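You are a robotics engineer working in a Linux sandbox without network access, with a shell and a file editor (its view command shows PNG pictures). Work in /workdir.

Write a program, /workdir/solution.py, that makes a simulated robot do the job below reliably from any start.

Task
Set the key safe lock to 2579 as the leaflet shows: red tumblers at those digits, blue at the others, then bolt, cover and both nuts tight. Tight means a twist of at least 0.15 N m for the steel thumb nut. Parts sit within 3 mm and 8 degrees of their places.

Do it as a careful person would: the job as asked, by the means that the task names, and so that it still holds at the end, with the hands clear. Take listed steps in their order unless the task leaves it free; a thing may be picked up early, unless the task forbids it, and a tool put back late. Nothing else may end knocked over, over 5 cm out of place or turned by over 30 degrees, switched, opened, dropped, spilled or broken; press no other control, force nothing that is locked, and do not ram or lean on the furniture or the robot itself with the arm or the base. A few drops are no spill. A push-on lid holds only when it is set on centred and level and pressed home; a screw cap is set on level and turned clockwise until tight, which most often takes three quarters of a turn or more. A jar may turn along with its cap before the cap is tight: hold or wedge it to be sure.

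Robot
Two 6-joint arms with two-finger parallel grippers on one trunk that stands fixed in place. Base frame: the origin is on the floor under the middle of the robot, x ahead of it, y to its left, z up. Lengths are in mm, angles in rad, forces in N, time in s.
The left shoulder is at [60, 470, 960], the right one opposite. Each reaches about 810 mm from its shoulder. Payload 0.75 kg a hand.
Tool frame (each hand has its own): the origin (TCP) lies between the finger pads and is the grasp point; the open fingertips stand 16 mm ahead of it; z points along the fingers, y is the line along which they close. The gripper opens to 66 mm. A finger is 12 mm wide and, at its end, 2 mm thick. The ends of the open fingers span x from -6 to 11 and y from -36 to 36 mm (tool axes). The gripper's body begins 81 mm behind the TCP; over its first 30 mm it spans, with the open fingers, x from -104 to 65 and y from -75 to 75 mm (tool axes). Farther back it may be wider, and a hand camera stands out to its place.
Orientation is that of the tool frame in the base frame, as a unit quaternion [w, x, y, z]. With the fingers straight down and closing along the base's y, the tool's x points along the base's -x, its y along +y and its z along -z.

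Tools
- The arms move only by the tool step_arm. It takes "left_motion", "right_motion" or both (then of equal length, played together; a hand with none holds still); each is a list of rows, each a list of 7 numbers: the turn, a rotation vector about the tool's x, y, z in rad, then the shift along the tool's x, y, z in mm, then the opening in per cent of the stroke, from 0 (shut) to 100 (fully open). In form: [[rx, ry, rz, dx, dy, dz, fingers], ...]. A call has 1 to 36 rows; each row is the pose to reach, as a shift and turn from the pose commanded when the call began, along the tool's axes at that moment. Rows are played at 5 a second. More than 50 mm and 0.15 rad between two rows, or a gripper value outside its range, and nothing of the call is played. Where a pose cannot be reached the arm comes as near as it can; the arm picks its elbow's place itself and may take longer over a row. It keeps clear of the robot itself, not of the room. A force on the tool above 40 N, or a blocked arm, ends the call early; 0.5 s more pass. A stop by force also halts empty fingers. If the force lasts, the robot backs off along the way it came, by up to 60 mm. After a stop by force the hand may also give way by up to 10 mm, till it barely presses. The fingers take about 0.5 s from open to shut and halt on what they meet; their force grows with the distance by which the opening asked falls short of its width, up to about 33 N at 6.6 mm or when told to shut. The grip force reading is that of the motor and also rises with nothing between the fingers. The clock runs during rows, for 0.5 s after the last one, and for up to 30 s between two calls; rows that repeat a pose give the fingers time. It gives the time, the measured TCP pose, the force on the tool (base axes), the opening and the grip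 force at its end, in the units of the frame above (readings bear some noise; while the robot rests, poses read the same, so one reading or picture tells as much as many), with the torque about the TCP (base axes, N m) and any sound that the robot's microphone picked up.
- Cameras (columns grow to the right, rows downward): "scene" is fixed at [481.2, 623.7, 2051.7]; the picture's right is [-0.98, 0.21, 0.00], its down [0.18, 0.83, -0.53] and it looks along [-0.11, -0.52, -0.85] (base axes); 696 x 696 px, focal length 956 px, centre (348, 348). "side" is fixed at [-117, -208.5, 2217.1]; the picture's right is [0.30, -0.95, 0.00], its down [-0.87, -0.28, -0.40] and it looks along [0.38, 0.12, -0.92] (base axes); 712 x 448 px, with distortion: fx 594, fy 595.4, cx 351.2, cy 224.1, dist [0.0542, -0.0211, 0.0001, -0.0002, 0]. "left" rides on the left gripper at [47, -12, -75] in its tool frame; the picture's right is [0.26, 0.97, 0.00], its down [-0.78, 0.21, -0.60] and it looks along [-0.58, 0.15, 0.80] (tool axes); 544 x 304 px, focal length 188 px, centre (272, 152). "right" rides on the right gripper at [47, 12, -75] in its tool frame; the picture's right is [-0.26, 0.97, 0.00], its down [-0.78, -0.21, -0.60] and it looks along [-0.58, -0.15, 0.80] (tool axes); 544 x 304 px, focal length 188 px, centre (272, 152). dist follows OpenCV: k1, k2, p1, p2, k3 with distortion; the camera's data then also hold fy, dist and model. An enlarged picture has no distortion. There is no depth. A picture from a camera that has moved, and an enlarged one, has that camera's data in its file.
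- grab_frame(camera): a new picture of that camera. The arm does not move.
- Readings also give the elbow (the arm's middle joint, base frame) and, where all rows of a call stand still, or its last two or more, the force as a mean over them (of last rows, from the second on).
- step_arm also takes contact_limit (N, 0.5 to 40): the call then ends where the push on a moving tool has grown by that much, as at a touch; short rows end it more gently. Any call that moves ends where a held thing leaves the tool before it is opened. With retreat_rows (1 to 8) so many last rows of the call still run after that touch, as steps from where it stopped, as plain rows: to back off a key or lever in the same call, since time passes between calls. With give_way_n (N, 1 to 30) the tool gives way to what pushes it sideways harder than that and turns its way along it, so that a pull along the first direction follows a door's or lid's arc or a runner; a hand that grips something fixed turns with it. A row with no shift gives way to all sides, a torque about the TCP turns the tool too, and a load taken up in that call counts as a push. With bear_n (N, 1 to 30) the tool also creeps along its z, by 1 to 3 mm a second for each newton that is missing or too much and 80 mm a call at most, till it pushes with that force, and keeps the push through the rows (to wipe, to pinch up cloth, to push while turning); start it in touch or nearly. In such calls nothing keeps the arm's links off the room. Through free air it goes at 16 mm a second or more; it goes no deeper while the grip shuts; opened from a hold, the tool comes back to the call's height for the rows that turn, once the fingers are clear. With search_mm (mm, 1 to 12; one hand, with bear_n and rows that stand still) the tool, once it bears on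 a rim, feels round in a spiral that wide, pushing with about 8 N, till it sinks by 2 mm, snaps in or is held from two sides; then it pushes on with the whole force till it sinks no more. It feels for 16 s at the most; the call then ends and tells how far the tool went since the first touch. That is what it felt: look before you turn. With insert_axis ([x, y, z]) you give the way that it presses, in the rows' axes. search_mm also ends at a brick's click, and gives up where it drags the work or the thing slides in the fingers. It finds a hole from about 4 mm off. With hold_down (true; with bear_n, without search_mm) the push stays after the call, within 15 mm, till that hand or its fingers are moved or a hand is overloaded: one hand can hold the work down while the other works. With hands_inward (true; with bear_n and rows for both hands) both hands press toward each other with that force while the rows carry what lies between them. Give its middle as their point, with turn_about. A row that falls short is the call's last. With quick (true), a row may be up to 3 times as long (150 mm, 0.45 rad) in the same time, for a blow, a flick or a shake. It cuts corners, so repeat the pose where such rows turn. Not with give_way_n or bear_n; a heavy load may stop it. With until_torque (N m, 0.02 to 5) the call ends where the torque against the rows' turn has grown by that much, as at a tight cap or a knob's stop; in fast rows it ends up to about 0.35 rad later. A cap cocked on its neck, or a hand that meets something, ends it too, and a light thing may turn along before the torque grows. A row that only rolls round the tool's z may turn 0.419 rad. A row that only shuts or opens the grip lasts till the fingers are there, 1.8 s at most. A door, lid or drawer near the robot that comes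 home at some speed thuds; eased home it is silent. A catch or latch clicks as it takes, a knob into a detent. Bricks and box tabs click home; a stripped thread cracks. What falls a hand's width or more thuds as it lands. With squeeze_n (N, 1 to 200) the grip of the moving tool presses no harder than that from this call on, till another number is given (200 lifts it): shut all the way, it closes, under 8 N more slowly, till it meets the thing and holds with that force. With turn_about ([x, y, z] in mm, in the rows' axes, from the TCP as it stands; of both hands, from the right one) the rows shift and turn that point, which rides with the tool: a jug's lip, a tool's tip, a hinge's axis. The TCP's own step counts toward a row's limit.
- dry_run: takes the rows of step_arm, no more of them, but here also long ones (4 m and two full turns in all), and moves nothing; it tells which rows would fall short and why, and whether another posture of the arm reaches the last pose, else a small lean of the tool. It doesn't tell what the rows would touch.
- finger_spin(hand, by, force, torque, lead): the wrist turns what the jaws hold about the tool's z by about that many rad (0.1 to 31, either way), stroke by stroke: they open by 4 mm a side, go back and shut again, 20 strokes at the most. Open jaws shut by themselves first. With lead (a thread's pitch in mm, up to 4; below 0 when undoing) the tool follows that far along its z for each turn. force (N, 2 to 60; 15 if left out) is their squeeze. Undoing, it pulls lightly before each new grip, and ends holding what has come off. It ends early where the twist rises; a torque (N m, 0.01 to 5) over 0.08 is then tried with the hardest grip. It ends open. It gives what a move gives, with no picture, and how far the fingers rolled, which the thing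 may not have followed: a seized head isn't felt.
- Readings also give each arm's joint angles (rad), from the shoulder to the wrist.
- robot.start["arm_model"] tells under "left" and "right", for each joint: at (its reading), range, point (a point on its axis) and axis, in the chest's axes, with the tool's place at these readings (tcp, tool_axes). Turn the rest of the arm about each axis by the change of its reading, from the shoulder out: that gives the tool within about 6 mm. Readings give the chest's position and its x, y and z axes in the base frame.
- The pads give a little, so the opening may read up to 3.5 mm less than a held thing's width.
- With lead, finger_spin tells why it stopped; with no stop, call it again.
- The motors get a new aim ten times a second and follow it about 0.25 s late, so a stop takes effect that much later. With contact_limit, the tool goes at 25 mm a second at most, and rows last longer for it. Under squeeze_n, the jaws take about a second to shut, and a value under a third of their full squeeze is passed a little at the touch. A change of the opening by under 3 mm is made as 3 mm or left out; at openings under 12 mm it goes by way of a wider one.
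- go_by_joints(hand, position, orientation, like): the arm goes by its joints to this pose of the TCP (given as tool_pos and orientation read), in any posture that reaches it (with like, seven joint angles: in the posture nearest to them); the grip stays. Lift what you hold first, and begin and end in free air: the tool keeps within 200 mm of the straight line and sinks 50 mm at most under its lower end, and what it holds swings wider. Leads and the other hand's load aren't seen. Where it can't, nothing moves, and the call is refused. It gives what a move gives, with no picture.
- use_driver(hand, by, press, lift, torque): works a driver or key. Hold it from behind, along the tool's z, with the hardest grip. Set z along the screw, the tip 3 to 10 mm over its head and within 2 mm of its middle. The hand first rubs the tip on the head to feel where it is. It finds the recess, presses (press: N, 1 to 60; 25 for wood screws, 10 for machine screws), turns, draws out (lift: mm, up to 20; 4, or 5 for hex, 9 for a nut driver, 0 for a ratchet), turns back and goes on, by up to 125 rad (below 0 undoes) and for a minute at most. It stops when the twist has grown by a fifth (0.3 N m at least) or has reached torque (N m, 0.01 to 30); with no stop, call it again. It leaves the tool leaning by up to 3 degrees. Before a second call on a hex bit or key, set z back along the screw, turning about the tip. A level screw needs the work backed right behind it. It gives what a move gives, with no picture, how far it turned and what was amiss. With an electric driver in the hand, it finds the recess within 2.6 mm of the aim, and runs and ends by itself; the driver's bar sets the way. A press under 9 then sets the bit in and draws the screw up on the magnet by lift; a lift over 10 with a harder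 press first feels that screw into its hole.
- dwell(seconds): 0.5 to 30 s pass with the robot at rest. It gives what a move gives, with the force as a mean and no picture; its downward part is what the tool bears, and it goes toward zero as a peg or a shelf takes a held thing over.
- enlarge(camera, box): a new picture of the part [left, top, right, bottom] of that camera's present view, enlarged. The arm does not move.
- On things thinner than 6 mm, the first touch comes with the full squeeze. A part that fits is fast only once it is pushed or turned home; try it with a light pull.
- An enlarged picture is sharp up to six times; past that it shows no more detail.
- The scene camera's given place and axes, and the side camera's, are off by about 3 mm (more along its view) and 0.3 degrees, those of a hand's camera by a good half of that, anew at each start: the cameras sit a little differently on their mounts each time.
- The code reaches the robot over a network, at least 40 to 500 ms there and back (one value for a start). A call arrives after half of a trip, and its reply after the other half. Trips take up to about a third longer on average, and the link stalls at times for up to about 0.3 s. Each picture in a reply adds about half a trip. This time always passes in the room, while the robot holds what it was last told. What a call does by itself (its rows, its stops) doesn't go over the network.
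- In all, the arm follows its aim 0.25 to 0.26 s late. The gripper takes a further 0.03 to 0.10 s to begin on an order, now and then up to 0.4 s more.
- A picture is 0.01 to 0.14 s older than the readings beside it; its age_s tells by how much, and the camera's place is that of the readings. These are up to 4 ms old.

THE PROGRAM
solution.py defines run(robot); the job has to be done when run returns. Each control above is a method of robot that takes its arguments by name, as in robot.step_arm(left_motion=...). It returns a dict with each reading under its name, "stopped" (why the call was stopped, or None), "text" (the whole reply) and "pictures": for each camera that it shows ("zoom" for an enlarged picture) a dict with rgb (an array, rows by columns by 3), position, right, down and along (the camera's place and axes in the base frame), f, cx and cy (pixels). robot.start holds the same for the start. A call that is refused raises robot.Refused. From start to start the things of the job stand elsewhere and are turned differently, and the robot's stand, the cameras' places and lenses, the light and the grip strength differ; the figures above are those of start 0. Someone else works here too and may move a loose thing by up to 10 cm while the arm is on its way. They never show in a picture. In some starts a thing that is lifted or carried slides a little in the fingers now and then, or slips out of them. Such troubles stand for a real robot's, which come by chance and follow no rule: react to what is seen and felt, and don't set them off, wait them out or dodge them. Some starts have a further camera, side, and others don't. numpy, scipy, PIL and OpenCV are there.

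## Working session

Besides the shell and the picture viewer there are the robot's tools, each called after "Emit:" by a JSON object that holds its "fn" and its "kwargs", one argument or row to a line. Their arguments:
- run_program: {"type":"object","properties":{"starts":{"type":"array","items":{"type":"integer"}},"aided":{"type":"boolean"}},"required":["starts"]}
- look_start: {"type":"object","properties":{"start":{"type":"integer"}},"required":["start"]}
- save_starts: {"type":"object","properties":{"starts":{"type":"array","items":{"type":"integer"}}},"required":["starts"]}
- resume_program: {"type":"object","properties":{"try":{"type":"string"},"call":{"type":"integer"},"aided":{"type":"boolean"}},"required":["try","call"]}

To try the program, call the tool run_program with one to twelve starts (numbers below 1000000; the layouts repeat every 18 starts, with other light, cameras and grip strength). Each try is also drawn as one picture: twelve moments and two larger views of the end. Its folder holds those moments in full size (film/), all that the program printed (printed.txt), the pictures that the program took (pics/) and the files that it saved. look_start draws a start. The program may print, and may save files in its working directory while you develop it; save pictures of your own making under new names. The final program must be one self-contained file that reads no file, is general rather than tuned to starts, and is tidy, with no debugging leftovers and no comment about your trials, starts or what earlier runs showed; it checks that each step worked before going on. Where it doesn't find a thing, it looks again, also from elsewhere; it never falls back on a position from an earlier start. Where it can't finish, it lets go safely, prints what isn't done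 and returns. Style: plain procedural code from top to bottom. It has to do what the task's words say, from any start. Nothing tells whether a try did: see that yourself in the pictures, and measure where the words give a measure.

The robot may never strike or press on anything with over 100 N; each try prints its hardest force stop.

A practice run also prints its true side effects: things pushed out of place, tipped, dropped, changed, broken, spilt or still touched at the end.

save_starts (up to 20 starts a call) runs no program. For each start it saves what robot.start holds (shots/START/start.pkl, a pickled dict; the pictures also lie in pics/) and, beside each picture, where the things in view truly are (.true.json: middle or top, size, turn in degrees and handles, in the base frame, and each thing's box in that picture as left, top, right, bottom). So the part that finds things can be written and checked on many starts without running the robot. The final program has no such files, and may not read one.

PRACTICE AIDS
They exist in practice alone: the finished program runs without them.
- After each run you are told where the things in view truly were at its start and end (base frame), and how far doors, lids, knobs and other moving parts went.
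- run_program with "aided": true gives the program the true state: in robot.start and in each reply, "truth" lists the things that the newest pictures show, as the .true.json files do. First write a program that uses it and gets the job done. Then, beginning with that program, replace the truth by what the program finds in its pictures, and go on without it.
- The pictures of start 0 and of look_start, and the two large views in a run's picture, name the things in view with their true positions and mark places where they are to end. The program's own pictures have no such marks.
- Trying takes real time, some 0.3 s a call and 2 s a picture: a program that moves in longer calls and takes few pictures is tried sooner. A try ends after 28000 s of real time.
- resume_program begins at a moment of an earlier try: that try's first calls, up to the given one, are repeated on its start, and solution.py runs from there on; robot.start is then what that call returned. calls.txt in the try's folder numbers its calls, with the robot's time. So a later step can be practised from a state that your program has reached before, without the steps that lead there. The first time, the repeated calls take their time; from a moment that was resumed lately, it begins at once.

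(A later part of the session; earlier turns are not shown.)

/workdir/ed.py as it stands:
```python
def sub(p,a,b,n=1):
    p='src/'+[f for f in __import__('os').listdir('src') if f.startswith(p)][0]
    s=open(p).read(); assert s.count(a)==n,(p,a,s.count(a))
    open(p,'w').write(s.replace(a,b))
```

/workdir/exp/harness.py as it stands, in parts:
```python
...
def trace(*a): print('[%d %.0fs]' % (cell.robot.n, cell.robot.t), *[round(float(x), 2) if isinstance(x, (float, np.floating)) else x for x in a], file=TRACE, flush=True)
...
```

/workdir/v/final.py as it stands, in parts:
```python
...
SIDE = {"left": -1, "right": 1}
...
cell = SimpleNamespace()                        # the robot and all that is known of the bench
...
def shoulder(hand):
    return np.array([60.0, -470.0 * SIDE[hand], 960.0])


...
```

```bash
cd /workdir && cat src/70_*.py src/37_*.py src/35_*.py; cat mkfinal.py
```

```text
# ---------------------------------------------------------------- the job

CODE = "2579"
MOST_TRIES = 15                                 # moves for one seat


def seat_for(name, kind, place, depth, push):
    """A part's place on the door. It lies depth below the way in, and push of that is gone by pushing."""
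    return SimpleNamespace(name=name, kind=kind, frame=pose(place), depth=depth, push=push, part=None, tries=0,
                           turns=0.0, twists=[])


def seats_in_order():
    return ([seat_for("red tumbler at " + digit, "red", SLOTS[digit], 14, 14) for digit in CODE]
            + [seat_for("blue tumbler at " + digit, "blue", SLOTS[digit], 14, 14) for digit in SLOTS
               if digit not in CODE]
            + [seat_for("bolt", "bolt", POCKET, 14, 14),
               seat_for("cover", "cover", np.mean(STUDS, axis=0) + COVER[2] * Z, STUD_HEIGHT, STUD_HEIGHT - 2)]
            + [seat_for(name, "nut", stud + (2 * COVER[2] + NUT[2]) * Z, STUD_HEIGHT - 2 * COVER[2], 7)
               for name, stud in zip(("left nut", "right nut"), STUDS)])


def set_up(robot):
    cell.robot, cell.cameras, cell.things = robot, robot.start["pictures"], []
    cell.wood = {camera: (175, 130, 68) for camera in ("scene", *SIDE)}
    cell.arms = {hand: SimpleNamespace(errors=np.zeros(21), bias=np.zeros(6), finger_ends=None, grip=STROKE,
                                       held=None, parked=True, shaken=False) for hand in SIDE}
    note_readings(robot.start)
    for hand, arm in cell.arms.items():
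        arm.aim = arm.joints.copy()
        arm.parking = joints_as_read(hand, pose([250, -470 * SIDE[hand], 1100], FINGERS_DOWN))


def get_bearings():
    """Find the door, calibrate the arms on it (or on the block, where it is too far) and find the parts."""
    for arm in cell.arms.values():
        arm.errors, arm.sightings, arm.ready, arm.parked = np.zeros(21), [], False, True
    if not find_door():
        return False
    for hand in SIDE:
        park(hand)
    for hand in ("right", "left"):
        learn_arm(hand, cell.door)
    if not cell.arms["right"].ready:
        return False
    if not cell.arms["left"].ready:
        survey(WORK_AREA[0], (100, 330))
        for block in things_of("block"):
            learn_arm("left", block)
    survey(*WORK_AREA)
    cell.front = np.clip(min(mapped(inverse(cell.origin), found.frame[:3, 3])[0] for found in cell.things), -95, -60)
    trace("survey", {kind: len(things_of(kind)) for kind in COUNTS})
    return True


def at_seat(part, seat):
    return np.linalg.norm((part.frame - cell.door.frame @ seat.frame)[:2, 3]) < 8


def choose_part(seat):
    """The part to work on next: one that is at the seat or lies in the way on the door, else the easiest."""
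    def trouble(part):
        return (not at_seat(part, seat), part.failures, underside(part.kind, part.frame)[2] < BENCH + 10,
                part.frame[2, 2] < 0.9, np.linalg.norm((part.frame - cell.door.frame @ seat.frame)[:3, 3]))

    return min((part for part in things_of(seat.kind) if not part.seated), key=trouble, default=None)


def sits_home(views, seat, part, door):
    """Whether the views show the part down in its seat."""
    for view in views:
        hide_behind(view, obstacles(part), 0.3)
    expected = nearest_alike(part.kind, door @ seat.frame, part.frame)
    found = locate(views, part.kind, expected, expected, [0.4, 0.4, len(views), 0.015, 0.015, 0.015], 0.8)
    trace("home", seat.name, found.share, found.length, found.change * [1, 1, 1, 1e3, 1e3, 1e3], filled(views, part.kind, found.frame[None]))
    likeness = (filled(views, part.kind, found.frame[None]) if part.kind in PEGS
                else edge_agreement(views, part.kind, found.frame[None], 0.5, 300))[0]
    trace("likeness", likeness)
    return found.share > 0.5 and likeness > 0.2 and abs(found.change[2]) < 3.5 and np.hypot(*found.change[:2]) < 2


def check_seat(hand, seat, part):
    """Look whether the part that was let go sits home: from above it first, then from other sides."""
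    part.frame, part.seated = nearest_alike(part.kind, cell.door.frame @ seat.frame, part.frame), True
    set_fingers(hand, 50)
    door = door_as_seen(hand, seat.frame[:3, 3])
    if door is not None and sits_home([close_view(hand, part.kind, part.frame, 10)], seat, part, door):
        return True
    search_for_door()
    views = list(tour(hand, mapped(part.frame, CORNERS * (BOXES[part.kind][0][1] + 12)), 170, 3))
    part.seated = sits_home(views, seat, part, cell.door.frame)
    return part.seated


def check_before_cover(seats, cover, cover_seat):
    """From where the cover will be held, measure the door and see that all parts under it are still in.
    Returns whether they are."""
    move = plan_move(cover, cover_seat)
    hand = move.grasp.hand if move and move.final else nearer_hand(cell.door.frame[:3, 3])
    views = list(tour(hand, mapped(cell.door.frame, CORNERS * [45, 95, 14]), 190, 2))
    for seat in [seat for seat in seats if seat.part]:
        if not sits_home(views, seat, seat.part, cell.door.frame) and not check_seat(hand, seat, seat.part):
            search_for(seat.part)
            seat.part = None
            return False
    if move and move.final:
        travel(hand, raised(hand, joints_for(hand, shifted(move.end, STUD_HEIGHT * Z) @ move.grasp.tool), 12))
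        door_as_seen(hand, np.mean(STUDS, axis=0), [100])
    return True


def confirm(hand, seat, part):
    if check_seat(hand, seat, part):
        seat.part = part
    else:
        search_for(part)


def tighten(hand, seat, nut):
    """Screw down the nut that is on the seat's stud. The door may creep meanwhile; the nut shows how far."""
    tight = screw_down(hand, seat, nut)
    set_fingers(hand, NUT_OPENING)
    lift(hand)
    note_door(shifted(cell.door.frame, (nut.frame - cell.door.frame @ seat.frame)[:3, 3]))
    if tight:
        confirm(hand, seat, nut)


def move_part(part, seat):
    """Take the part and put it in its seat, or down where it can be taken better."""
    move = pick(part, seat)
    if not move:
        search_for(part)
        return
    hand, arm = move.grasp.hand, cell.arms[move.grasp.hand]
    if not move.final:
        set_on_bench(hand, move.end)
    elif not insert(hand, seat, move.end):
        set_on_bench(hand)
        search_for_door()
        search_for(part)
    elif seat.kind == "nut":
        part.frame, arm.held = pose((tool_now(hand) @ arm.hold)[:3, 3]), None
        seat.turns, seat.twists = 0.0, []
        tighten(hand, seat, part)
    else:
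        let_go(hand)
        confirm(hand, seat, part)


def work_on(seat, seats):
    """Make one move toward filling the seat: look for its part, bring it nearer, put it in or tighten it."""
    part = choose_part(seat)
    if not part:
        survey(*WORK_AREA, 4, 230)
    elif seat.kind == "nut" and at_seat(part, seat):
        hand = reach_for_nut(part, seat)
        if hand:
            tighten(hand, seat, part)
        else:
            search_for_door()
            search_for(part)
    elif seat.kind != "cover" or check_before_cover(seats, part, seat):
        move_part(part, seat)


def fill_seats(seats):
    """Fill the seats in their order. Nothing is put on over a seat that could not be filled."""
    while seat := next((seat for seat in seats if not seat.part), None):
        if seat.tries == MOST_TRIES:
            return
        checkpoint(seat.name)
        seat.tries += 1
        work_on(seat, seats)


def run(robot):
    set_up(robot)
    seats = seats_in_order()
    if get_bearings() or get_bearings():
        fill_seats(seats)
    for hand in SIDE:
        park(hand)
    undone = [seat.name for seat in seats if not seat.part]
    print("Not done: " + ", ".join(undone) if undone else "The lock is set to " + CODE + " and both nuts are tight.")


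# ---------------------------------------------------------------- finding things

ON_WIDE_FACE, ON_NARROW_FACE = turn(X * np.pi / 2), turn(Y * np.pi / 2)
FLIP = pose(rotation=turn(X * np.pi))
PEGS = ("red", "blue", "bolt")
RESTS = {"nut": (np.eye(3), ON_NARROW_FACE, FLIP[:3, :3]),
         **dict.fromkeys(PEGS, (np.eye(3), ON_WIDE_FACE, ON_NARROW_FACE))}


def yaw_of(frame):
    return np.arctan2(frame[1, 0], frame[0, 0])


def grid(xs, ys, height):
    return np.stack(np.meshgrid(xs, ys, [height]), -1).reshape(-1, 3).astype(float)


def poses_at(places, yaws, rest=np.eye(3)):
    frames = np.float32([pose(rotation=turn(Z * yaw) @ rest) for yaw in yaws])[None].repeat(len(places), 0)
    frames[:, :, :3, 3] = np.asarray(places)[:, None]
    return frames.reshape(-1, 4, 4)


def best_matches(views, kind, frames, blur, count, height_doubt=0.7):
    """Refine the most promising of the poses; the results come best first."""
    if not len(frames):
        return []
    order = np.argsort(-agreement(views, kind, frames, blur))[:20000]
    doubt, reaches = np.array([4, 4, height_doubt, 0.002, 0.002, 0.2]), blur * np.array([1.5, 1.0, 0.7, 0.5])
    matches = [fit(views, EDGES[kind], frame, pose(frame[:3, 3]), doubt, reaches=reaches)
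               for frame in frames[order[spaced(frames[order], kind, 4 * blur, count)]]]
    scores = agreement(views, kind, [match.frame for match in matches], blur / 2, 300)
    for match, score in zip(matches, scores):
        match.score = score - 0.04 * (abs(match.frame[2, 2]) < 0.5)
    return sorted(matches, key=lambda match: -match.score)


def yaws_for(kind, rest, step):
    """The turns about the vertical that give a resting thing all of its looks."""
    if kind == "nut":
        return [0] if abs(rest[2, 2]) > 0.9 else np.arange(0, 2 * np.pi, step)
    return np.arange(0, np.pi, step)


def resting_poses(views, kind, places, step):
    """The poses in which a thing may lie or stand on these places, as far as its colour shows there."""
    half, (colour, spots), frames = BOXES[kind][0][1], SPOTS[kind], []
    for rest in RESTS.get(kind, [np.eye(3)]):
        middle = Z * (np.abs(rest[2]) @ half)
        centres, probes = places + middle, spots if kind == "nut" else np.array([0 * middle, 0.8 * middle])
        if kind != "block":
            centres = centres[colour_share(views, colour, centres[:, None] + probes) > 0.33]
        frames.append(poses_at(centres, yaws_for(kind, rest, min(0.26, 1.3 * step / half[:2].max())), rest))
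    frames = np.concatenate(frames)
    return frames[filled(views, kind, frames) > 0.25] if len(frames) else frames


# ---------------------------------------------------------------- learning where the hands truly are

ERROR_DOUBT = np.r_[[0.04] * 6, [0.015] * 6, 10, 10, 3, [2.0] * 3, [0.004] * 3]
FINGER_ENDS = np.array([[TIP[0], sign * STROKE / 2, TIP[2]] for sign in (-1, 1)])


def finger_edges(opening):
    def corner(sign, height, front, outer):
        xs, ys = finger_section(height)
        return [xs[front], sign * (opening / 2 + ys[outer]), TIP[2] - height]

    lines = (((0, 0, 0), (0, 1, 0)), ((0, 0, 0), (24, 0, 0)), ((0, 1, 1), (30, 1, 1)))
    return np.vstack([straight_edge(corner(sign, *start), corner(sign, *end), X, -X, 1.0)
                      for sign in (-1, 1) for start, end in lines])


def note_fingers(view):
    """Measure where the fingers stand before their camera. Returns whether they were made out."""
    view.depth = np.full_like(view.depth, 1e4)
    tool, doubt = view.frame @ inverse(camera_mount(view.camera)), np.r_[[2.0] * 3, [0.003] * 3]
    found = max((fit([view], finger_edges(view.opening), tool, view.frame, doubt, np.r_[across, down, 0, 0, 0, 0],
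                     (3, 2, 1, 0.7)) for across, down in product((-2, 0, 2), repeat=2)), key=lambda f: f.length)
    if found.share > 0.7:
        cell.arms[view.camera].finger_ends = mapped(inverse(view.frame) @ found.frame, FINGER_ENDS)
    return found.share > 0.7


def note_sighting(view, target, frame):
    """Keep where a thing of known pose appears from this posture, and how surely, to calibrate the arm by."""
    found = fit([view], EDGES[target.kind], frame, frame, np.r_[[5.0] * 3, [0.05] * 3], reaches=(1.2, 0.8, 0.6))
    if found.length > 150:
        spread = np.linalg.inv(found.information + np.diag([0.04] * 3 + [400] * 3)) + np.diag([0.1] * 3 + [4e-6] * 3)
        cell.arms[view.camera].sightings.append((view.joints, target.frame, inverse(view.frame) @ found.frame,
                                                 np.linalg.cholesky(np.linalg.inv(spread)).T))


def calibrate(hand):
    """Fit the arm's errors so that all its sightings, and that of its fingers, agree."""
    arm = cell.arms[hand]

    def disagreement(scaled):
        errors = scaled * ERROR_DOUBT
        mount = camera_mount(hand, errors)
        parts = [weights @ change_between(seen, inverse(true_tool(hand, joints, errors) @ mount) @ frame)
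                 for joints, frame, seen, weights in arm.sightings]
        if arm.finger_ends is not None:
            parts.append(((mapped(inverse(mount), FINGER_ENDS) - arm.finger_ends) / [0.2, 0.2, 0.4]).ravel())
        return np.concatenate([scaled, *parts])

    arm.errors = ERROR_DOUBT * least_squares(disagreement, arm.errors / ERROR_DOUBT, loss="soft_l1", f_scale=2.0,
                                             max_nfev=8).x
import glob,re,ast,sys
out=[]
for f in sorted(glob.glob('src/*.py')):
    for l in open(f):
        if re.match(r'\s*(trace|checkpoint)\(',l): continue
        out.append(l)
s=''.join(out)
t=ast.parse(s)
assert not re.search(r'\b(trace|tell|checkpoint|resume)\b',s)
open(sys.argv[1] if len(sys.argv)>1 else 'solution.py','w').write(s)
import builtins
defined={n.name for n in ast.walk(t) if isinstance(n,ast.FunctionDef)}|{n.id for n in ast.walk(t) if isinstance(n,ast.Name) and isinstance(n.ctx,ast.Store)}|{a.arg for n in ast.walk(t) if isinstance(n,ast.arguments) for a in n.args+n.kwonlyargs+[x for x in (n.vararg,n.kwarg) if x]}|{(a.asname or a.name) for n in ast.walk(t) if isinstance(n,(ast.Import,ast.ImportFrom)) for a in n.names}
used={n.id for n in ast.walk(t) if isinstance(n,ast.Name) and isinstance(n.ctx,ast.Load)}
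print('lines',s.count('\n'),'undefined',used-defined-set(dir(builtins)),'unused',defined-used,'long',[i+1 for i,l in enumerate(s.split('\n')) if len(l)>120])
```

```bash
cd /workdir && python - <<'E'
from ed import sub
sub('20','for attempt in range(10 if','for _ in range(10 if')
sub('20','trace("settle", attempt,','trace("settle", _,')
sub('45','''    return min((hand for hand in SIDE if cell.arms[hand].ready), key=lambda hand: np.linalg.norm(place - shoulder(hand)))''','''    ready = [hand for hand in SIDE if cell.arms[hand].ready]
    return min(ready, key=lambda hand: np.linalg.norm(place - shoulder(hand)))''')
E
python mkfinal.py v/final.py; cat exp/harness.py; cat mk.sh; cat src/30_*.py
```

```text
lines 1776 undefined set() unused {'run', '_'} long []


# ======== practice harness
import pickle, time as _time, traceback
np.set_printoptions(precision=2, suppress=True, linewidth=170, legacy='1.25')
LOG = []
class Spy:
    def __init__(s, robot): s.robot, s.start, s.Refused, s.n, s.truth, s.t = robot, robot.start, robot.Refused, 0, {}, 0
    def __getattr__(s, name):
        def call(**k):
            if s.t > 4300: raise RuntimeError('practice time cap')
            try: r = getattr(s.robot, name)(**k)
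            except s.Refused as e: trace('!! REFUSED', name, e); raise
            s.n += 1; s.t = r.get('time', s.t); s.last = r
            if r.get('pictures'): s.truth = r.get('truth') or []
            if r.get('stopped') or 'sound' in r['text']: trace('!!', name, r.get('stopped'), [l for l in r['text'].split('\n') if 'sound' in l])
            LOG.append(dict(what='call', n=s.n, name=name, args=k, reply={a: b for a, b in r.items() if a not in ('pictures', 'truth')}, aims={h: a.aim.copy() for h, a in cell.arms.items()}))
            return r
        return call
_as_view = as_view
def as_view(camera, picture):
    v = _as_view(camera, picture); q = dict(picture); q['rgb'] = cv2.imencode('.png', picture['rgb'])[1]; a = cell.arms.get(camera)
    v.id = cell.robot.n
    LOG.append(dict(what='view', n=v.id, tag=traceback.extract_stack()[-3].name + '/' + traceback.extract_stack()[-4].name, cam=camera, pic=q, frame=v.frame, truth=cell.robot.truth, joints=a and a.joints.copy(), opening=a and a.opening, errors=a and a.errors.copy(),
                    things=[dict(vars(t)) for t in getattr(cell, 'things', [])], held=a and a.held and (a.held.kind, a.hold.copy())))
    return v
_locate = locate
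def locate(views, kind, expected, about, doubt, *a, **k):
    r = _locate(views, kind, expected, about, doubt, *a, **k)
    LOG.append(dict(what='fit', n=views[0].id, kind=kind, expected=expected, about=about, doubt=doubt, frame=r.frame, share=r.share, length=r.length))
    return r
def save_state(name):
    d = {k: v for k, v in vars(cell).items() if k != 'robot'}
    d['cameras'] = {c: dict(p, rgb=np.zeros((*p['rgb'].shape[:2], 0))) for c, p in d['cameras'].items()}
    pickle.dump(d, open(name, 'wb'))
TRACE = open('trace.txt', 'w')
def trace(*a): print('[%d %.0fs]' % (cell.robot.n, cell.robot.t), *[round(float(x), 2) if isinstance(x, (float, np.floating)) else x for x in a], file=TRACE, flush=True)
def checkpoint(name):
    save_state('state_%d.pkl' % cell.robot.n); trace('CHECKPOINT', name)
STATE = None
_set_up, _seats_in_order, _get_bearings = set_up, seats_in_order, get_bearings
def set_up(robot):
    if STATE is None: return _set_up(robot)
    import base64
    S = min(STATE, key=lambda s: abs(s[2] - robot.start.get('time', 0))); print('resumed', S[0], S[2], robot.start.get('time'))
    for k, v in pickle.loads(base64.b64decode(S[1])).items(): setattr(cell, k, v)
    cell.robot = robot; robot.n = S[0]; robot.last = robot.start
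    for seat in cell.seats: vars(seat).setdefault('turns', 0.0); vars(seat).setdefault('twists', [])
def seats_in_order():
    if STATE is None: cell.seats = _seats_in_order()
    return cell.seats
def get_bearings(): return STATE is not None or _get_bearings()
_run = run
def run(robot):
    try: _run(Spy(robot))
    except Exception: print(traceback.format_exc())
    finally:
        pickle.dump(LOG, open('log.pkl', 'wb')); save_state('state.pkl'); print('calls', cell.robot.n, 'time', cell.robot.t)
def tell():
    if not cell.robot.truth: return
    cell.robot.grab_frame(camera="scene"); T = cell.robot.truth
    cell.robot.grab_frame(camera="right"); T = T + cell.robot.truth
    trace("    truth", sorted({(t['name'][-4:], *t['centre'], t['yaw']) for t in T if t['name'] in ('steel thumb nut', 'key safe door') and t['centre'][2] > 925}))
#!/bin/bash
# mk.sh files... ; STATE="runs/x/state_N.pkl ..." embeds checkpoints
cat src/*.py "$@" > solution.py
if [ -n "$STATE" ]; then python - >> solution.py <<P
import base64,re,os
S=[]
for f in "$STATE".split():
    n=int(re.search(r'state_(\d+)',f).group(1))
    t=[float(l.split()[1]) for l in open(os.path.dirname(f)+'/calls.txt') if l.split()[0]==str(n)][0]
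    S.append((n,base64.b64encode(open(f,'rb').read()),t))
print("STATE = %r"%S)
P
fi
python -c "import ast;ast.parse(open('solution.py').read())"; wc -l solution.py


# ---------------------------------------------------------------- the things' shapes
# An edge point is a row: place, tangent, the normals of its two faces, rounding, length it stands for.

def straight_edge(start, end, first, second, spacing, rounding=0.0):
    start, end = np.array(start, float), np.array(end, float)
    length = np.linalg.norm(end - start)
    count = max(2, round(length / spacing))
    inset = rounding * (np.array(first) + second)
    return np.array([[*(start + (end - start) * share - inset), *unit(end - start), *first, *second,
                      rounding, length / count] for share in (np.arange(count) + 1) / (count + 1)])


def box_edges(half, spacing, rounding=0.0, centre=(0, 0, 0)):
    edges = []
    for axis, one, other in product(range(3), (-1, 1), (-1, 1)):
        along, first, second = np.roll(np.eye(3), -axis, axis=0) * [[1], [one], [other]]
        middle = np.array(centre) + (first + second) * half
        edges.append(straight_edge(middle - along * half, middle + along * half, first, second, spacing, rounding))
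    return np.vstack(edges)


def hole_edges(centre, half_x, half_y, spacing):
    half, centre = np.array([half_x, half_y, 0]), centre - 0.2 * Z
    return np.vstack([straight_edge(centre + (out - along) * half, centre + (out + along) * half, Z, -out, spacing)
                      for out, along in ((X, Y), (-X, Y), (Y, X), (-Y, X))])


def ring_edges(centre, radius, count, face=Z, wall=1):
    outs = [np.array([np.cos(angle), np.sin(angle), 0]) for angle in np.arange(count) * 2 * np.pi / count]
    return np.array([[*(centre + radius * out), *np.cross(Z, out), *face, *(wall * out), 0,
                      2 * np.pi * radius / count] for out in outs])


def knurl_edges():
    """The ridges on a nut's side. They count only where they face the camera well, and only by direction."""
    return np.array([[*(10.8 * out + height * Z), *Z, *(0.14 * out), *(0.14 * out), 0, 0.01]
                     for out in ring_edges(0 * Z, 1, 16)[:, :3] for height in np.linspace(-2, 6, 7)])


def box(centre, half):
    return pose(centre), np.array(half, float)


# The door's frame lies in the middle of its top face, with the digit 1 toward +x and +y.
SLOTS = {digit: np.array([17.0 if index < 5 else -17.0, 55.0 - 22 * (index % 5), 0])
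         for index, digit in enumerate("1234567890")}
POCKET = np.array([0, -79.0, 0])
STUDS = [np.array([0, 75.0, 0]), np.array([0, -53.0, 0])]
STUD_HEIGHT = 31.0
BLOCK_HOLES = [np.array([x, y, 7.5]) for x in (-24.0, 24.0) for y in np.arange(-2, 3) * 34.0]
COVER_HOLES = [np.array([0, y, 9.0]) for y in (64.0, -64.0)]
TUMBLER, BOLT, NUT = np.array([6, 4, 14.0]), np.array([15, 7, 14.0]), np.array([11, 11, 7.5])
COVER, RIB, TRAY = np.array([29, 77, 9.0]), np.array([7, 25, 6.0]), np.array([60, 80, 22.0])
LEAFLET_LEAN = turn(Y * np.radians(30))         # its frame lies in the middle of its lower edge
LEAFLET_FACE = np.array([[0, 210, 0], [0, -210, 0], [0, -210, 306], [0, 210, 306.0]])

EDGES = {
    "door": np.vstack([box_edges([41, 93, 9], 4, 0.3, [0, 0, -9]), hole_edges(POCKET, 15.4, 7.4, 2.5)]
                      + [hole_edges(slot, 6.4, 4.4, 2.5) for slot in SLOTS.values()]),
    "block": np.vstack([box_edges([43, 85, 7.5], 6)] + [hole_edges(hole, 6.8, 4.8, 4) for hole in BLOCK_HOLES]),
    "leaflet": np.vstack([straight_edge(LEAFLET_LEAN @ start, LEAFLET_LEAN @ end, -LEAFLET_LEAN[:, 0],
                                        -LEAFLET_LEAN[:, 0], 10)
                          for start, end in zip(LEAFLET_FACE, np.roll(LEAFLET_FACE, 1, axis=0))]),
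    "tray": box_edges(TRAY, 8),
    "red": box_edges(TUMBLER, 1.2, 1.0),
    "blue": box_edges(TUMBLER, 1.2, 1.0),
    "bolt": box_edges(BOLT, 1.6, 1.0),
    "cover": np.vstack([box_edges(COVER, 3, 0.3), box_edges(RIB, 4, 0.8, [0, 0, 15])]
                       + [ring_edges(hole, 3.5, 16, wall=-1) for hole in COVER_HOLES]),
    "nut": np.vstack([ring_edges(7.5 * Z, 10.68, 56), ring_edges(-3.3 * Z, 11.2, 40, -Z),
                      ring_edges(7.5 * Z, 4.25, 24, wall=0), ring_edges(-7.5 * Z, 6.8, 28, -Z, 0),
                      ring_edges(-7.5 * Z, 3.8, 16, -Z, 0), knurl_edges()]),
}
EDGES["door"] = EDGES["door"][EDGES["door"][:, 2] > -1]
BOXES = {
    "door": [box([0, 0, -9], [41, 93, 9]), box([0, 0, -23], [44, 96, 5])]
            + [box(stud + Z * STUD_HEIGHT / 2, [3, 3, STUD_HEIGHT / 2]) for stud in STUDS],
    "block": [box([0, 0, 0], [43, 85, 7.5])],
    "leaflet": [(pose(rotation=LEAFLET_LEAN) @ pose([40, 0, 153]), np.array([40, 210, 153.0])),
                box([120, 0, 90], [65, 210, 90])],
    "neighbour": [(pose([90, -600, -28], LEAFLET_LEAN) @ pose([60, 0, 153]), np.array([60, 240, 153.0]))],
    "tray": [box([0, 0, 0], TRAY)],
    "red": [box([0, 0, 0], TUMBLER)],
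    "blue": [box([0, 0, 0], TUMBLER)],
    "bolt": [box([0, 0, 0], BOLT)],
    "cover": [box([0, 0, 0], COVER), box([0, 0, 15], RIB)],
    "nut": [box([0, 0, 0], NUT)],
}
INSIDE = np.array(list(product((-0.6, 0.6), (-0.5, 0.5), (-0.85, -0.3, 0.3, 0.85))))
SPOTS = {                                       # a thing's colour and where it shows
    "red": ("red", INSIDE * TUMBLER), "blue": ("blue", INSIDE * TUMBLER), "bolt": ("brass", INSIDE * BOLT),
    "cover": ("dark", np.roll(INSIDE, -1, axis=1) * COVER), "tray": ("grey", np.roll(INSIDE, -1, axis=1) * TRAY),
    "nut": ("grey", ring_edges(7.5 * Z, 7, 8)[:, :3]), "block": ("dark", np.array(BLOCK_HOLES)),
}


def bodies_of(things):
    return [(thing.frame @ frame, half) for thing in things for frame, half in BOXES[thing.kind]]


# ---------------------------------------------------------------- pictures

def camera_frame(camera, picture):
    if camera in SIDE:
        return tool_now(camera) @ camera_mount(camera)
    axes = np.column_stack([picture["right"], picture["down"], picture["along"]])
    return pose(picture["position"], Rotation.from_matrix(axes).as_matrix())


def take(camera, points=None, margin=0):
    """A new picture, enlarged to the points and a margin of pixels round them."""
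    if points is None:
        reply = cell.robot.grab_frame(camera=camera)
    else:
        whole = plain_view(camera)
        pixels = project(whole, points)[0]
        low = np.clip(pixels.min(0) - margin, 0, np.subtract(whole.size, 40))
        high = np.clip(pixels.max(0) + margin, low + 40, whole.size)
        reply = cell.robot.enlarge(camera=camera, box=[float(value) for value in (*low, *high)])
    return as_view(camera, reply["pictures"][camera if points is None else "zoom"])


def plain_view(camera, picture=None):
    """The geometry of a picture; by default, that of the camera's whole picture from where it is now."""
    picture = picture or cell.cameras[camera]
    return SimpleNamespace(camera=camera, frame=camera_frame(camera, picture), focal=picture["f"],
                           centre=np.array([picture["cx"], picture["cy"]]), size=picture["rgb"].shape[1::-1])


def as_view(camera, picture):
    view = plain_view(camera, picture)
    view.rgb = cv2.GaussianBlur(picture["rgb"].astype(np.float32), (0, 0), 0.7)
    view.colours, view.directions = colour_maps(view.rgb, cell.wood[camera]), direction_field(view.rgb)
    view.depth = view.fingers = np.full(view.rgb.shape[:2], 1e4, np.float32)
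    if camera in SIDE:
        view.joints, view.opening = cell.arms[camera].joints.copy(), cell.arms[camera].opening
        mask_fingers(view)
    return view


def project(view, points):
    """Pixel and depth of points."""
    local = (points - view.frame[:3, 3].astype(points.dtype)) @ view.frame[:3, :3].astype(points.dtype)
    depth = np.maximum(local[..., 2], 1)
    return local[..., :2] * (view.focal / depth[..., None]) + view.centre.astype(points.dtype), depth


def sample(image, pixels, blend=cv2.INTER_LINEAR):
    """The image at an array of pixels, with zero outside it."""
    return cv2.remap(image, (pixels - 0.5).astype(np.float32), None, blend)


def mask_fingers(view):
    tool = view.frame @ inverse(camera_mount(view.camera))
    for sign, heights in product((-1, 1), ((0, 52), (52, 68), (68, 80))):
        corners = [[x, sign * (view.opening / 2 + y), TIP[2] - height]
                   for height in heights for x, y in product(*finger_section(height))]
        pixels = project(view, mapped(tool, corners))[0]
        cv2.fillConvexPoly(view.fingers, cv2.convexHull(pixels.astype(np.int32)), 0)


def hide_behind(view, bodies, margin=1.0):
    """Note for each pixel how far the camera sees before a finger or one of the bodies is in the way."""
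    width, height = view.size
    pixels = np.mgrid[2:height:4, 2:width:4][::-1].transpose(1, 2, 0)
    rays = np.dstack([(pixels - view.centre) / view.focal, np.ones(pixels.shape[:2])]) @ view.frame[:3, :3].T
    depth = np.full(pixels.shape[:2], 1e4, np.float32)
    for frame, half in bodies:
        origin, way = mapped(inverse(frame), view.frame[:3, 3]), rays @ frame[:3, :3] + 1e-9
        middle, spread = -origin / way, np.abs((half + margin) / way)
        enter, leave = (middle - spread).max(-1), (middle + spread).min(-1)
        depth = np.where((enter < leave) & (enter > 0), np.minimum(depth, enter), depth).astype(np.float32)
    reach = 1 + 2 * int(1.5 + margin * view.focal / 100 * (view.camera in SIDE))
    view.depth = np.minimum(cv2.resize(depth, view.size, interpolation=cv2.INTER_NEAREST),
                            cv2.erode(view.fingers, np.ones((reach, reach), np.uint8)))


def in_sight(view, pixels, depth):
    return sample(view.depth, pixels, cv2.INTER_NEAREST) > depth - 1


def colour_maps(rgb, wood):
    """From 0 to 1, how well each pixel fits each colour, judged against that of the bench."""
    red, green, blue = (np.log(rgb + 8) - np.log(np.float32(wood) + 8)).transpose(2, 0, 1)
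    redder, yellower = red - green, green - blue
    margins = {"red": redder - 0.35 - 0.25 * yellower.clip(-0.6, 0),
               "blue": np.minimum(0.9 * redder.clip(-0.3, 0) - yellower - 0.5, 0.2 - redder),
               "brass": np.minimum(yellower + 0.9 * green - 0.3, 0.4 - redder), "dark": -0.55 - green,
               "grey": np.minimum(np.minimum(-0.2 - 2 * redder, 0.8 + yellower), green + 0.7)}
    return {colour: np.clip(0.5 + 4 * margin, 0, 1) for colour, margin in margins.items()}


def direction_field(rgb):
    """The direction of the picture's edges, as cosine and sine of twice their normal's angle."""
    logs = np.log(rgb + 15)
    across, down = cv2.Sobel(logs, cv2.CV_32F, 1, 0) / 8, cv2.Sobel(logs, cv2.CV_32F, 0, 1) / 8
    field = np.dstack([(across ** 2 - down ** 2).sum(2), (2 * across * down).sum(2)])
    return field / ((across ** 2 + down ** 2).sum(2) + 0.03 ** 2)[..., None]


# ---------------------------------------------------------------- matching shapes to pictures

def facing(view, edges, frame):
    """The edge points on the camera's side of the shape, moved out to their rounded outline."""
    sight = unit(mapped(inverse(frame), view.frame[:3, 3]) - edges[:, :3])
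    faces = np.column_stack([(edges[:, 6:9] * sight).sum(1), (edges[:, 9:12] * sight).sum(1)])
    outward, across = unit(edges[:, 6:9] + edges[:, 9:12]), unit(np.cross(edges[:, 3:6], sight))
    across *= np.sign((across * outward).sum(1, keepdims=True))
    outline = faces.min(1) < 0.1
    seen = faces.max(1) > 0.1
    points = edges[:, :3] + edges[:, 12:13] * np.where(outline[:, None], across, outward)
    return points[seen], edges[seen, 3:6], edges[seen, 13], outline[seen]


def colour_share(views, colour, points):
    """For each row of points, the share of its sightings that have this colour."""
    total, seen = np.zeros(len(points)), np.zeros(len(points))
    for view, part in product(views, np.array_split(np.arange(len(points)), len(points) // 30000 + 1)):
        pixels, depth = project(view, points[part])
        visible = in_sight(view, pixels, depth)
        total[part] += (sample(view.colours[colour], pixels) * visible).mean(1)
        seen[part] += visible.mean(1)
    return total / (seen + 0.1)


def filled(views, kind, frames):
    """How far things in these poses would show their colour where they should."""
    if kind not in SPOTS:
        return np.ones(len(frames))
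    colour, spots = SPOTS[kind]
    turns = np.eye(3) if kind == "nut" else frames[:, :3, :3].transpose(0, 2, 1)     # steel is grey where it faces up
    return colour_share(views, colour, spots @ turns + frames[:, None, :3, 3])


def edge_agreement(views, kind, frames, blur, count):
    """For each of the poses, how well the thing's edges run along those in the views."""
    edges = EDGES[kind][np.unique(np.linspace(0, len(EDGES[kind]) - 1, count).astype(int))].astype(np.float32)
    total, seen = np.zeros(len(frames)), np.zeros(len(frames))
    for view in views:
        pixels, depth = project(view, frames[:, :3, 3])
        inside = np.flatnonzero(np.all((pixels > -150) & (pixels < np.add(view.size, 150)), axis=1))
        if not len(inside):
            continue
        width = max(0.7, blur * view.focal / np.median(depth[inside]))
        field = cv2.GaussianBlur(view.directions, (0, 0), width) * np.float32(max(1, width / 1.3))
        for part in np.array_split(inside, len(inside) // 2000 + 1):
            turns, places = frames[part, :3, :3].transpose(0, 2, 1), frames[part, None, :3, 3]
            sight = unit(view.frame[:3, 3].astype(np.float32) - places) @ frames[part, :3, :3]
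            front = np.maximum(sight @ edges[:, 6:9].T, sight @ edges[:, 9:12].T)[:, 0] > 0.1
            points = edges[:, :3] @ turns + places
            pixels, depth = project(view, points)
            along, down = np.moveaxis(project(view, points + edges[:, 3:6] @ turns)[0] - pixels, 2, 0)
            found = sample(field, pixels)
            match = found[..., 0] * (down ** 2 - along ** 2) - found[..., 1] * 2 * along * down
            visible = front & in_sight(view, pixels, depth)
            total[part] += (np.minimum(match / (along ** 2 + down ** 2 + 1e-6), 1) * visible).sum(1)
            seen[part] += visible.sum(1)
    return total / (seen + 0.25 * len(edges))


def agreement(views, kind, frames, blur, count=60):
    """For each of the poses, how well the thing's edges and colour agree with the views."""
    frames = np.asarray(frames, np.float32)
    return edge_agreement(views, kind, frames, blur, count) + 0.6 * (np.sqrt(filled(views, kind, frames)) - 1)


def edge_targets(view, edges, frame, reach):
    """Where the picture's nearest clear edge lies across each edge point, within reach (mm)."""
    points, tangents, lengths, outline = facing(view, edges, frame)
    pixels, depth = project(view, mapped(frame, points))
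    seen = in_sight(view, pixels[None], depth[None])[0] if len(points) else []
    if not np.any(seen):
        return None
    points, tangents, lengths, outline, pixels, depth = (v[seen] for v in (points, tangents, lengths, outline,
                                                                         pixels, depth))
    along = unit(project(view, mapped(frame, points + 0.1 * tangents))[0] - pixels)
    normals = along[:, ::-1] * [-1, 1]
    scale = view.focal / np.median(depth)
    span = max(1.5, reach * scale)
    steps = np.arange(-span - 1.5, span + 1.6, 0.5)
    lines = pixels[:, None] + normals[:, None] * steps[:, None]
    profile = sum(sample(view.rgb, lines + shift * along[:, None]) for shift in (-1.5, 0, 1.5)) / 3
    slope = np.linalg.norm(profile[:, 2:] - profile[:, :-2], axis=2)
    before, here, after = slope[:, :-2], slope[:, 1:-1], slope[:, 2:]
    level = cv2.blur(np.linalg.norm(profile, axis=2), (9, 1))[:, 2:-2] + 30
    free = in_sight(view, lines, depth[:, None])[:, 2:-2]
    strength = here / level * ((here >= before) & (here > after) & free)
    best = np.arange(len(points)), (np.sqrt(strength) * np.exp(-(steps[2:-2] / span) ** 2)).argmax(1)
    offset = steps[2:-2][best[1]] + 0.25 * ((after - before) / (2 * here - before - after + 1e-6))[best].clip(-1, 1)
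    return SimpleNamespace(view=view, points=points, normals=normals, pixels=pixels + normals * offset[:, None],
                           lengths=lengths, scale=scale, outline=outline,
                           trust=np.clip((strength[best] - 0.008) / 0.04, 0, 1))


def misfit(targets, frame):
    """Distance in mm of each edge point from its target."""
    pixels = project(targets.view, mapped(frame, targets.points))[0]
    return ((pixels - targets.pixels) * targets.normals).sum(1) / targets.scale


def varied(frame, about, changes):
    """The poses that result from shifts and turns, given in the axes of another pose, about its origin."""
    changes = np.atleast_2d(changes)
    moves = np.tile(np.eye(4), (len(changes), 1, 1))
    moves[:, :3, :3], moves[:, :3, 3] = Rotation.from_rotvec(changes[:, 3:]).as_matrix(), changes[:, :3]
    return about @ moves @ (inverse(about) @ frame)


def fit(views, edges, expected, about, doubt, change=np.zeros(6), reaches=(2.0, 1.2, 0.8, 0.5)):
    """Vary a pose within its doubt until its edges lie on the edges in the views."""
    result = SimpleNamespace(frame=varied(expected, about, change)[0], share=0.0, length=0.0, change=change)
    nudges = np.array([0.01] * 3 + [1e-4] * 3)
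    for reach in reaches:
        found = [targets for targets in (edge_targets(view, edges, result.frame, reach) for view in views) if targets]
        if not found:
            break
        trust, lengths = (np.concatenate([getattr(targets, name) for targets in found])
                          for name in ("trust", "lengths"))
        noise = np.concatenate([np.hypot(np.where(targets.outline, 0.08, 0.16), 0.4 / targets.scale)
                                for targets in found]) + 0.3 * (len(views) > 1)
        for _ in range(3):
            errors, *others = (np.concatenate([misfit(targets, frame) for targets in found])
                               for frame in varied(expected, about, change + np.diag(nudges, -1)[:, :6]))
            slopes = (others - errors).T / nudges
            weights = trust * lengths / 6 / noise ** 2 / (1 + (errors / np.maximum(noise, reach / 4)) ** 2)
            information = slopes.T @ (slopes * weights[:, None])
            change = change - np.linalg.solve(information + np.diag(doubt ** -2),
                                              slopes.T @ (weights * errors) + change / doubt ** 2)
        matched = (lengths * (trust > 0.2) * (np.abs(errors) < 2.2 * noise)).sum()
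        result = SimpleNamespace(frame=varied(expected, about, change)[0], share=matched / lengths.sum(),
                                 length=matched, change=change, information=information, found=found)
    return result


def locate(views, kind, expected, about, doubt, blur=1.5, tries=3):
    """The best fit of a thing whose pose is expected within doubt (three shifts, three turns)."""
    doubt, draw = np.array(doubt, float), np.random.default_rng(0).standard_normal
    changes = draw((4000, 6)) * doubt
    for shrink, softness in ((0.2, blur), (0.07, blur * 0.7), (0, blur * 0.5)):
        scores = (agreement(views, kind, varied(expected, about, changes), softness, 100)
                  - 0.003 * ((changes / doubt) ** 2).sum(1))
        best = changes[np.argsort(-scores)]
        leaders = best[spaced(varied(expected, about, best[:400]), kind, 1.5 * blur, 25)]
        changes = np.vstack([leaders, np.repeat(leaders, 60, 0) + draw((60 * len(leaders), 6)) * doubt * shrink])
    fits = [fit(views, EDGES[kind], expected, about, doubt, change) for change in leaders[:tries]]
    return max(fits, key=lambda result: result.share - 0.004 * ((result.change / doubt) ** 2).sum())


def spaced(frames, kind, distance, count):
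    """Indices of those poses that differ from all earlier chosen ones by the distance at some corner."""
    corners = (CORNERS * BOXES[kind][0][1]) @ frames[:, :3, :3].transpose(0, 2, 1) + frames[:, None, :3, 3]
    chosen, left = [], np.arange(len(frames))
    while len(left) and len(chosen) < count:
        chosen.append(left[0])
        left = left[np.linalg.norm(corners[left] - corners[left[0]], axis=2).max(1) > distance]
    return chosen
```

```bash
cd /workdir && rm -rf old/src_6 && cp -r src old/src_6 && ./mk.sh exp/harness.py
```

```text
1861 solution.py
```

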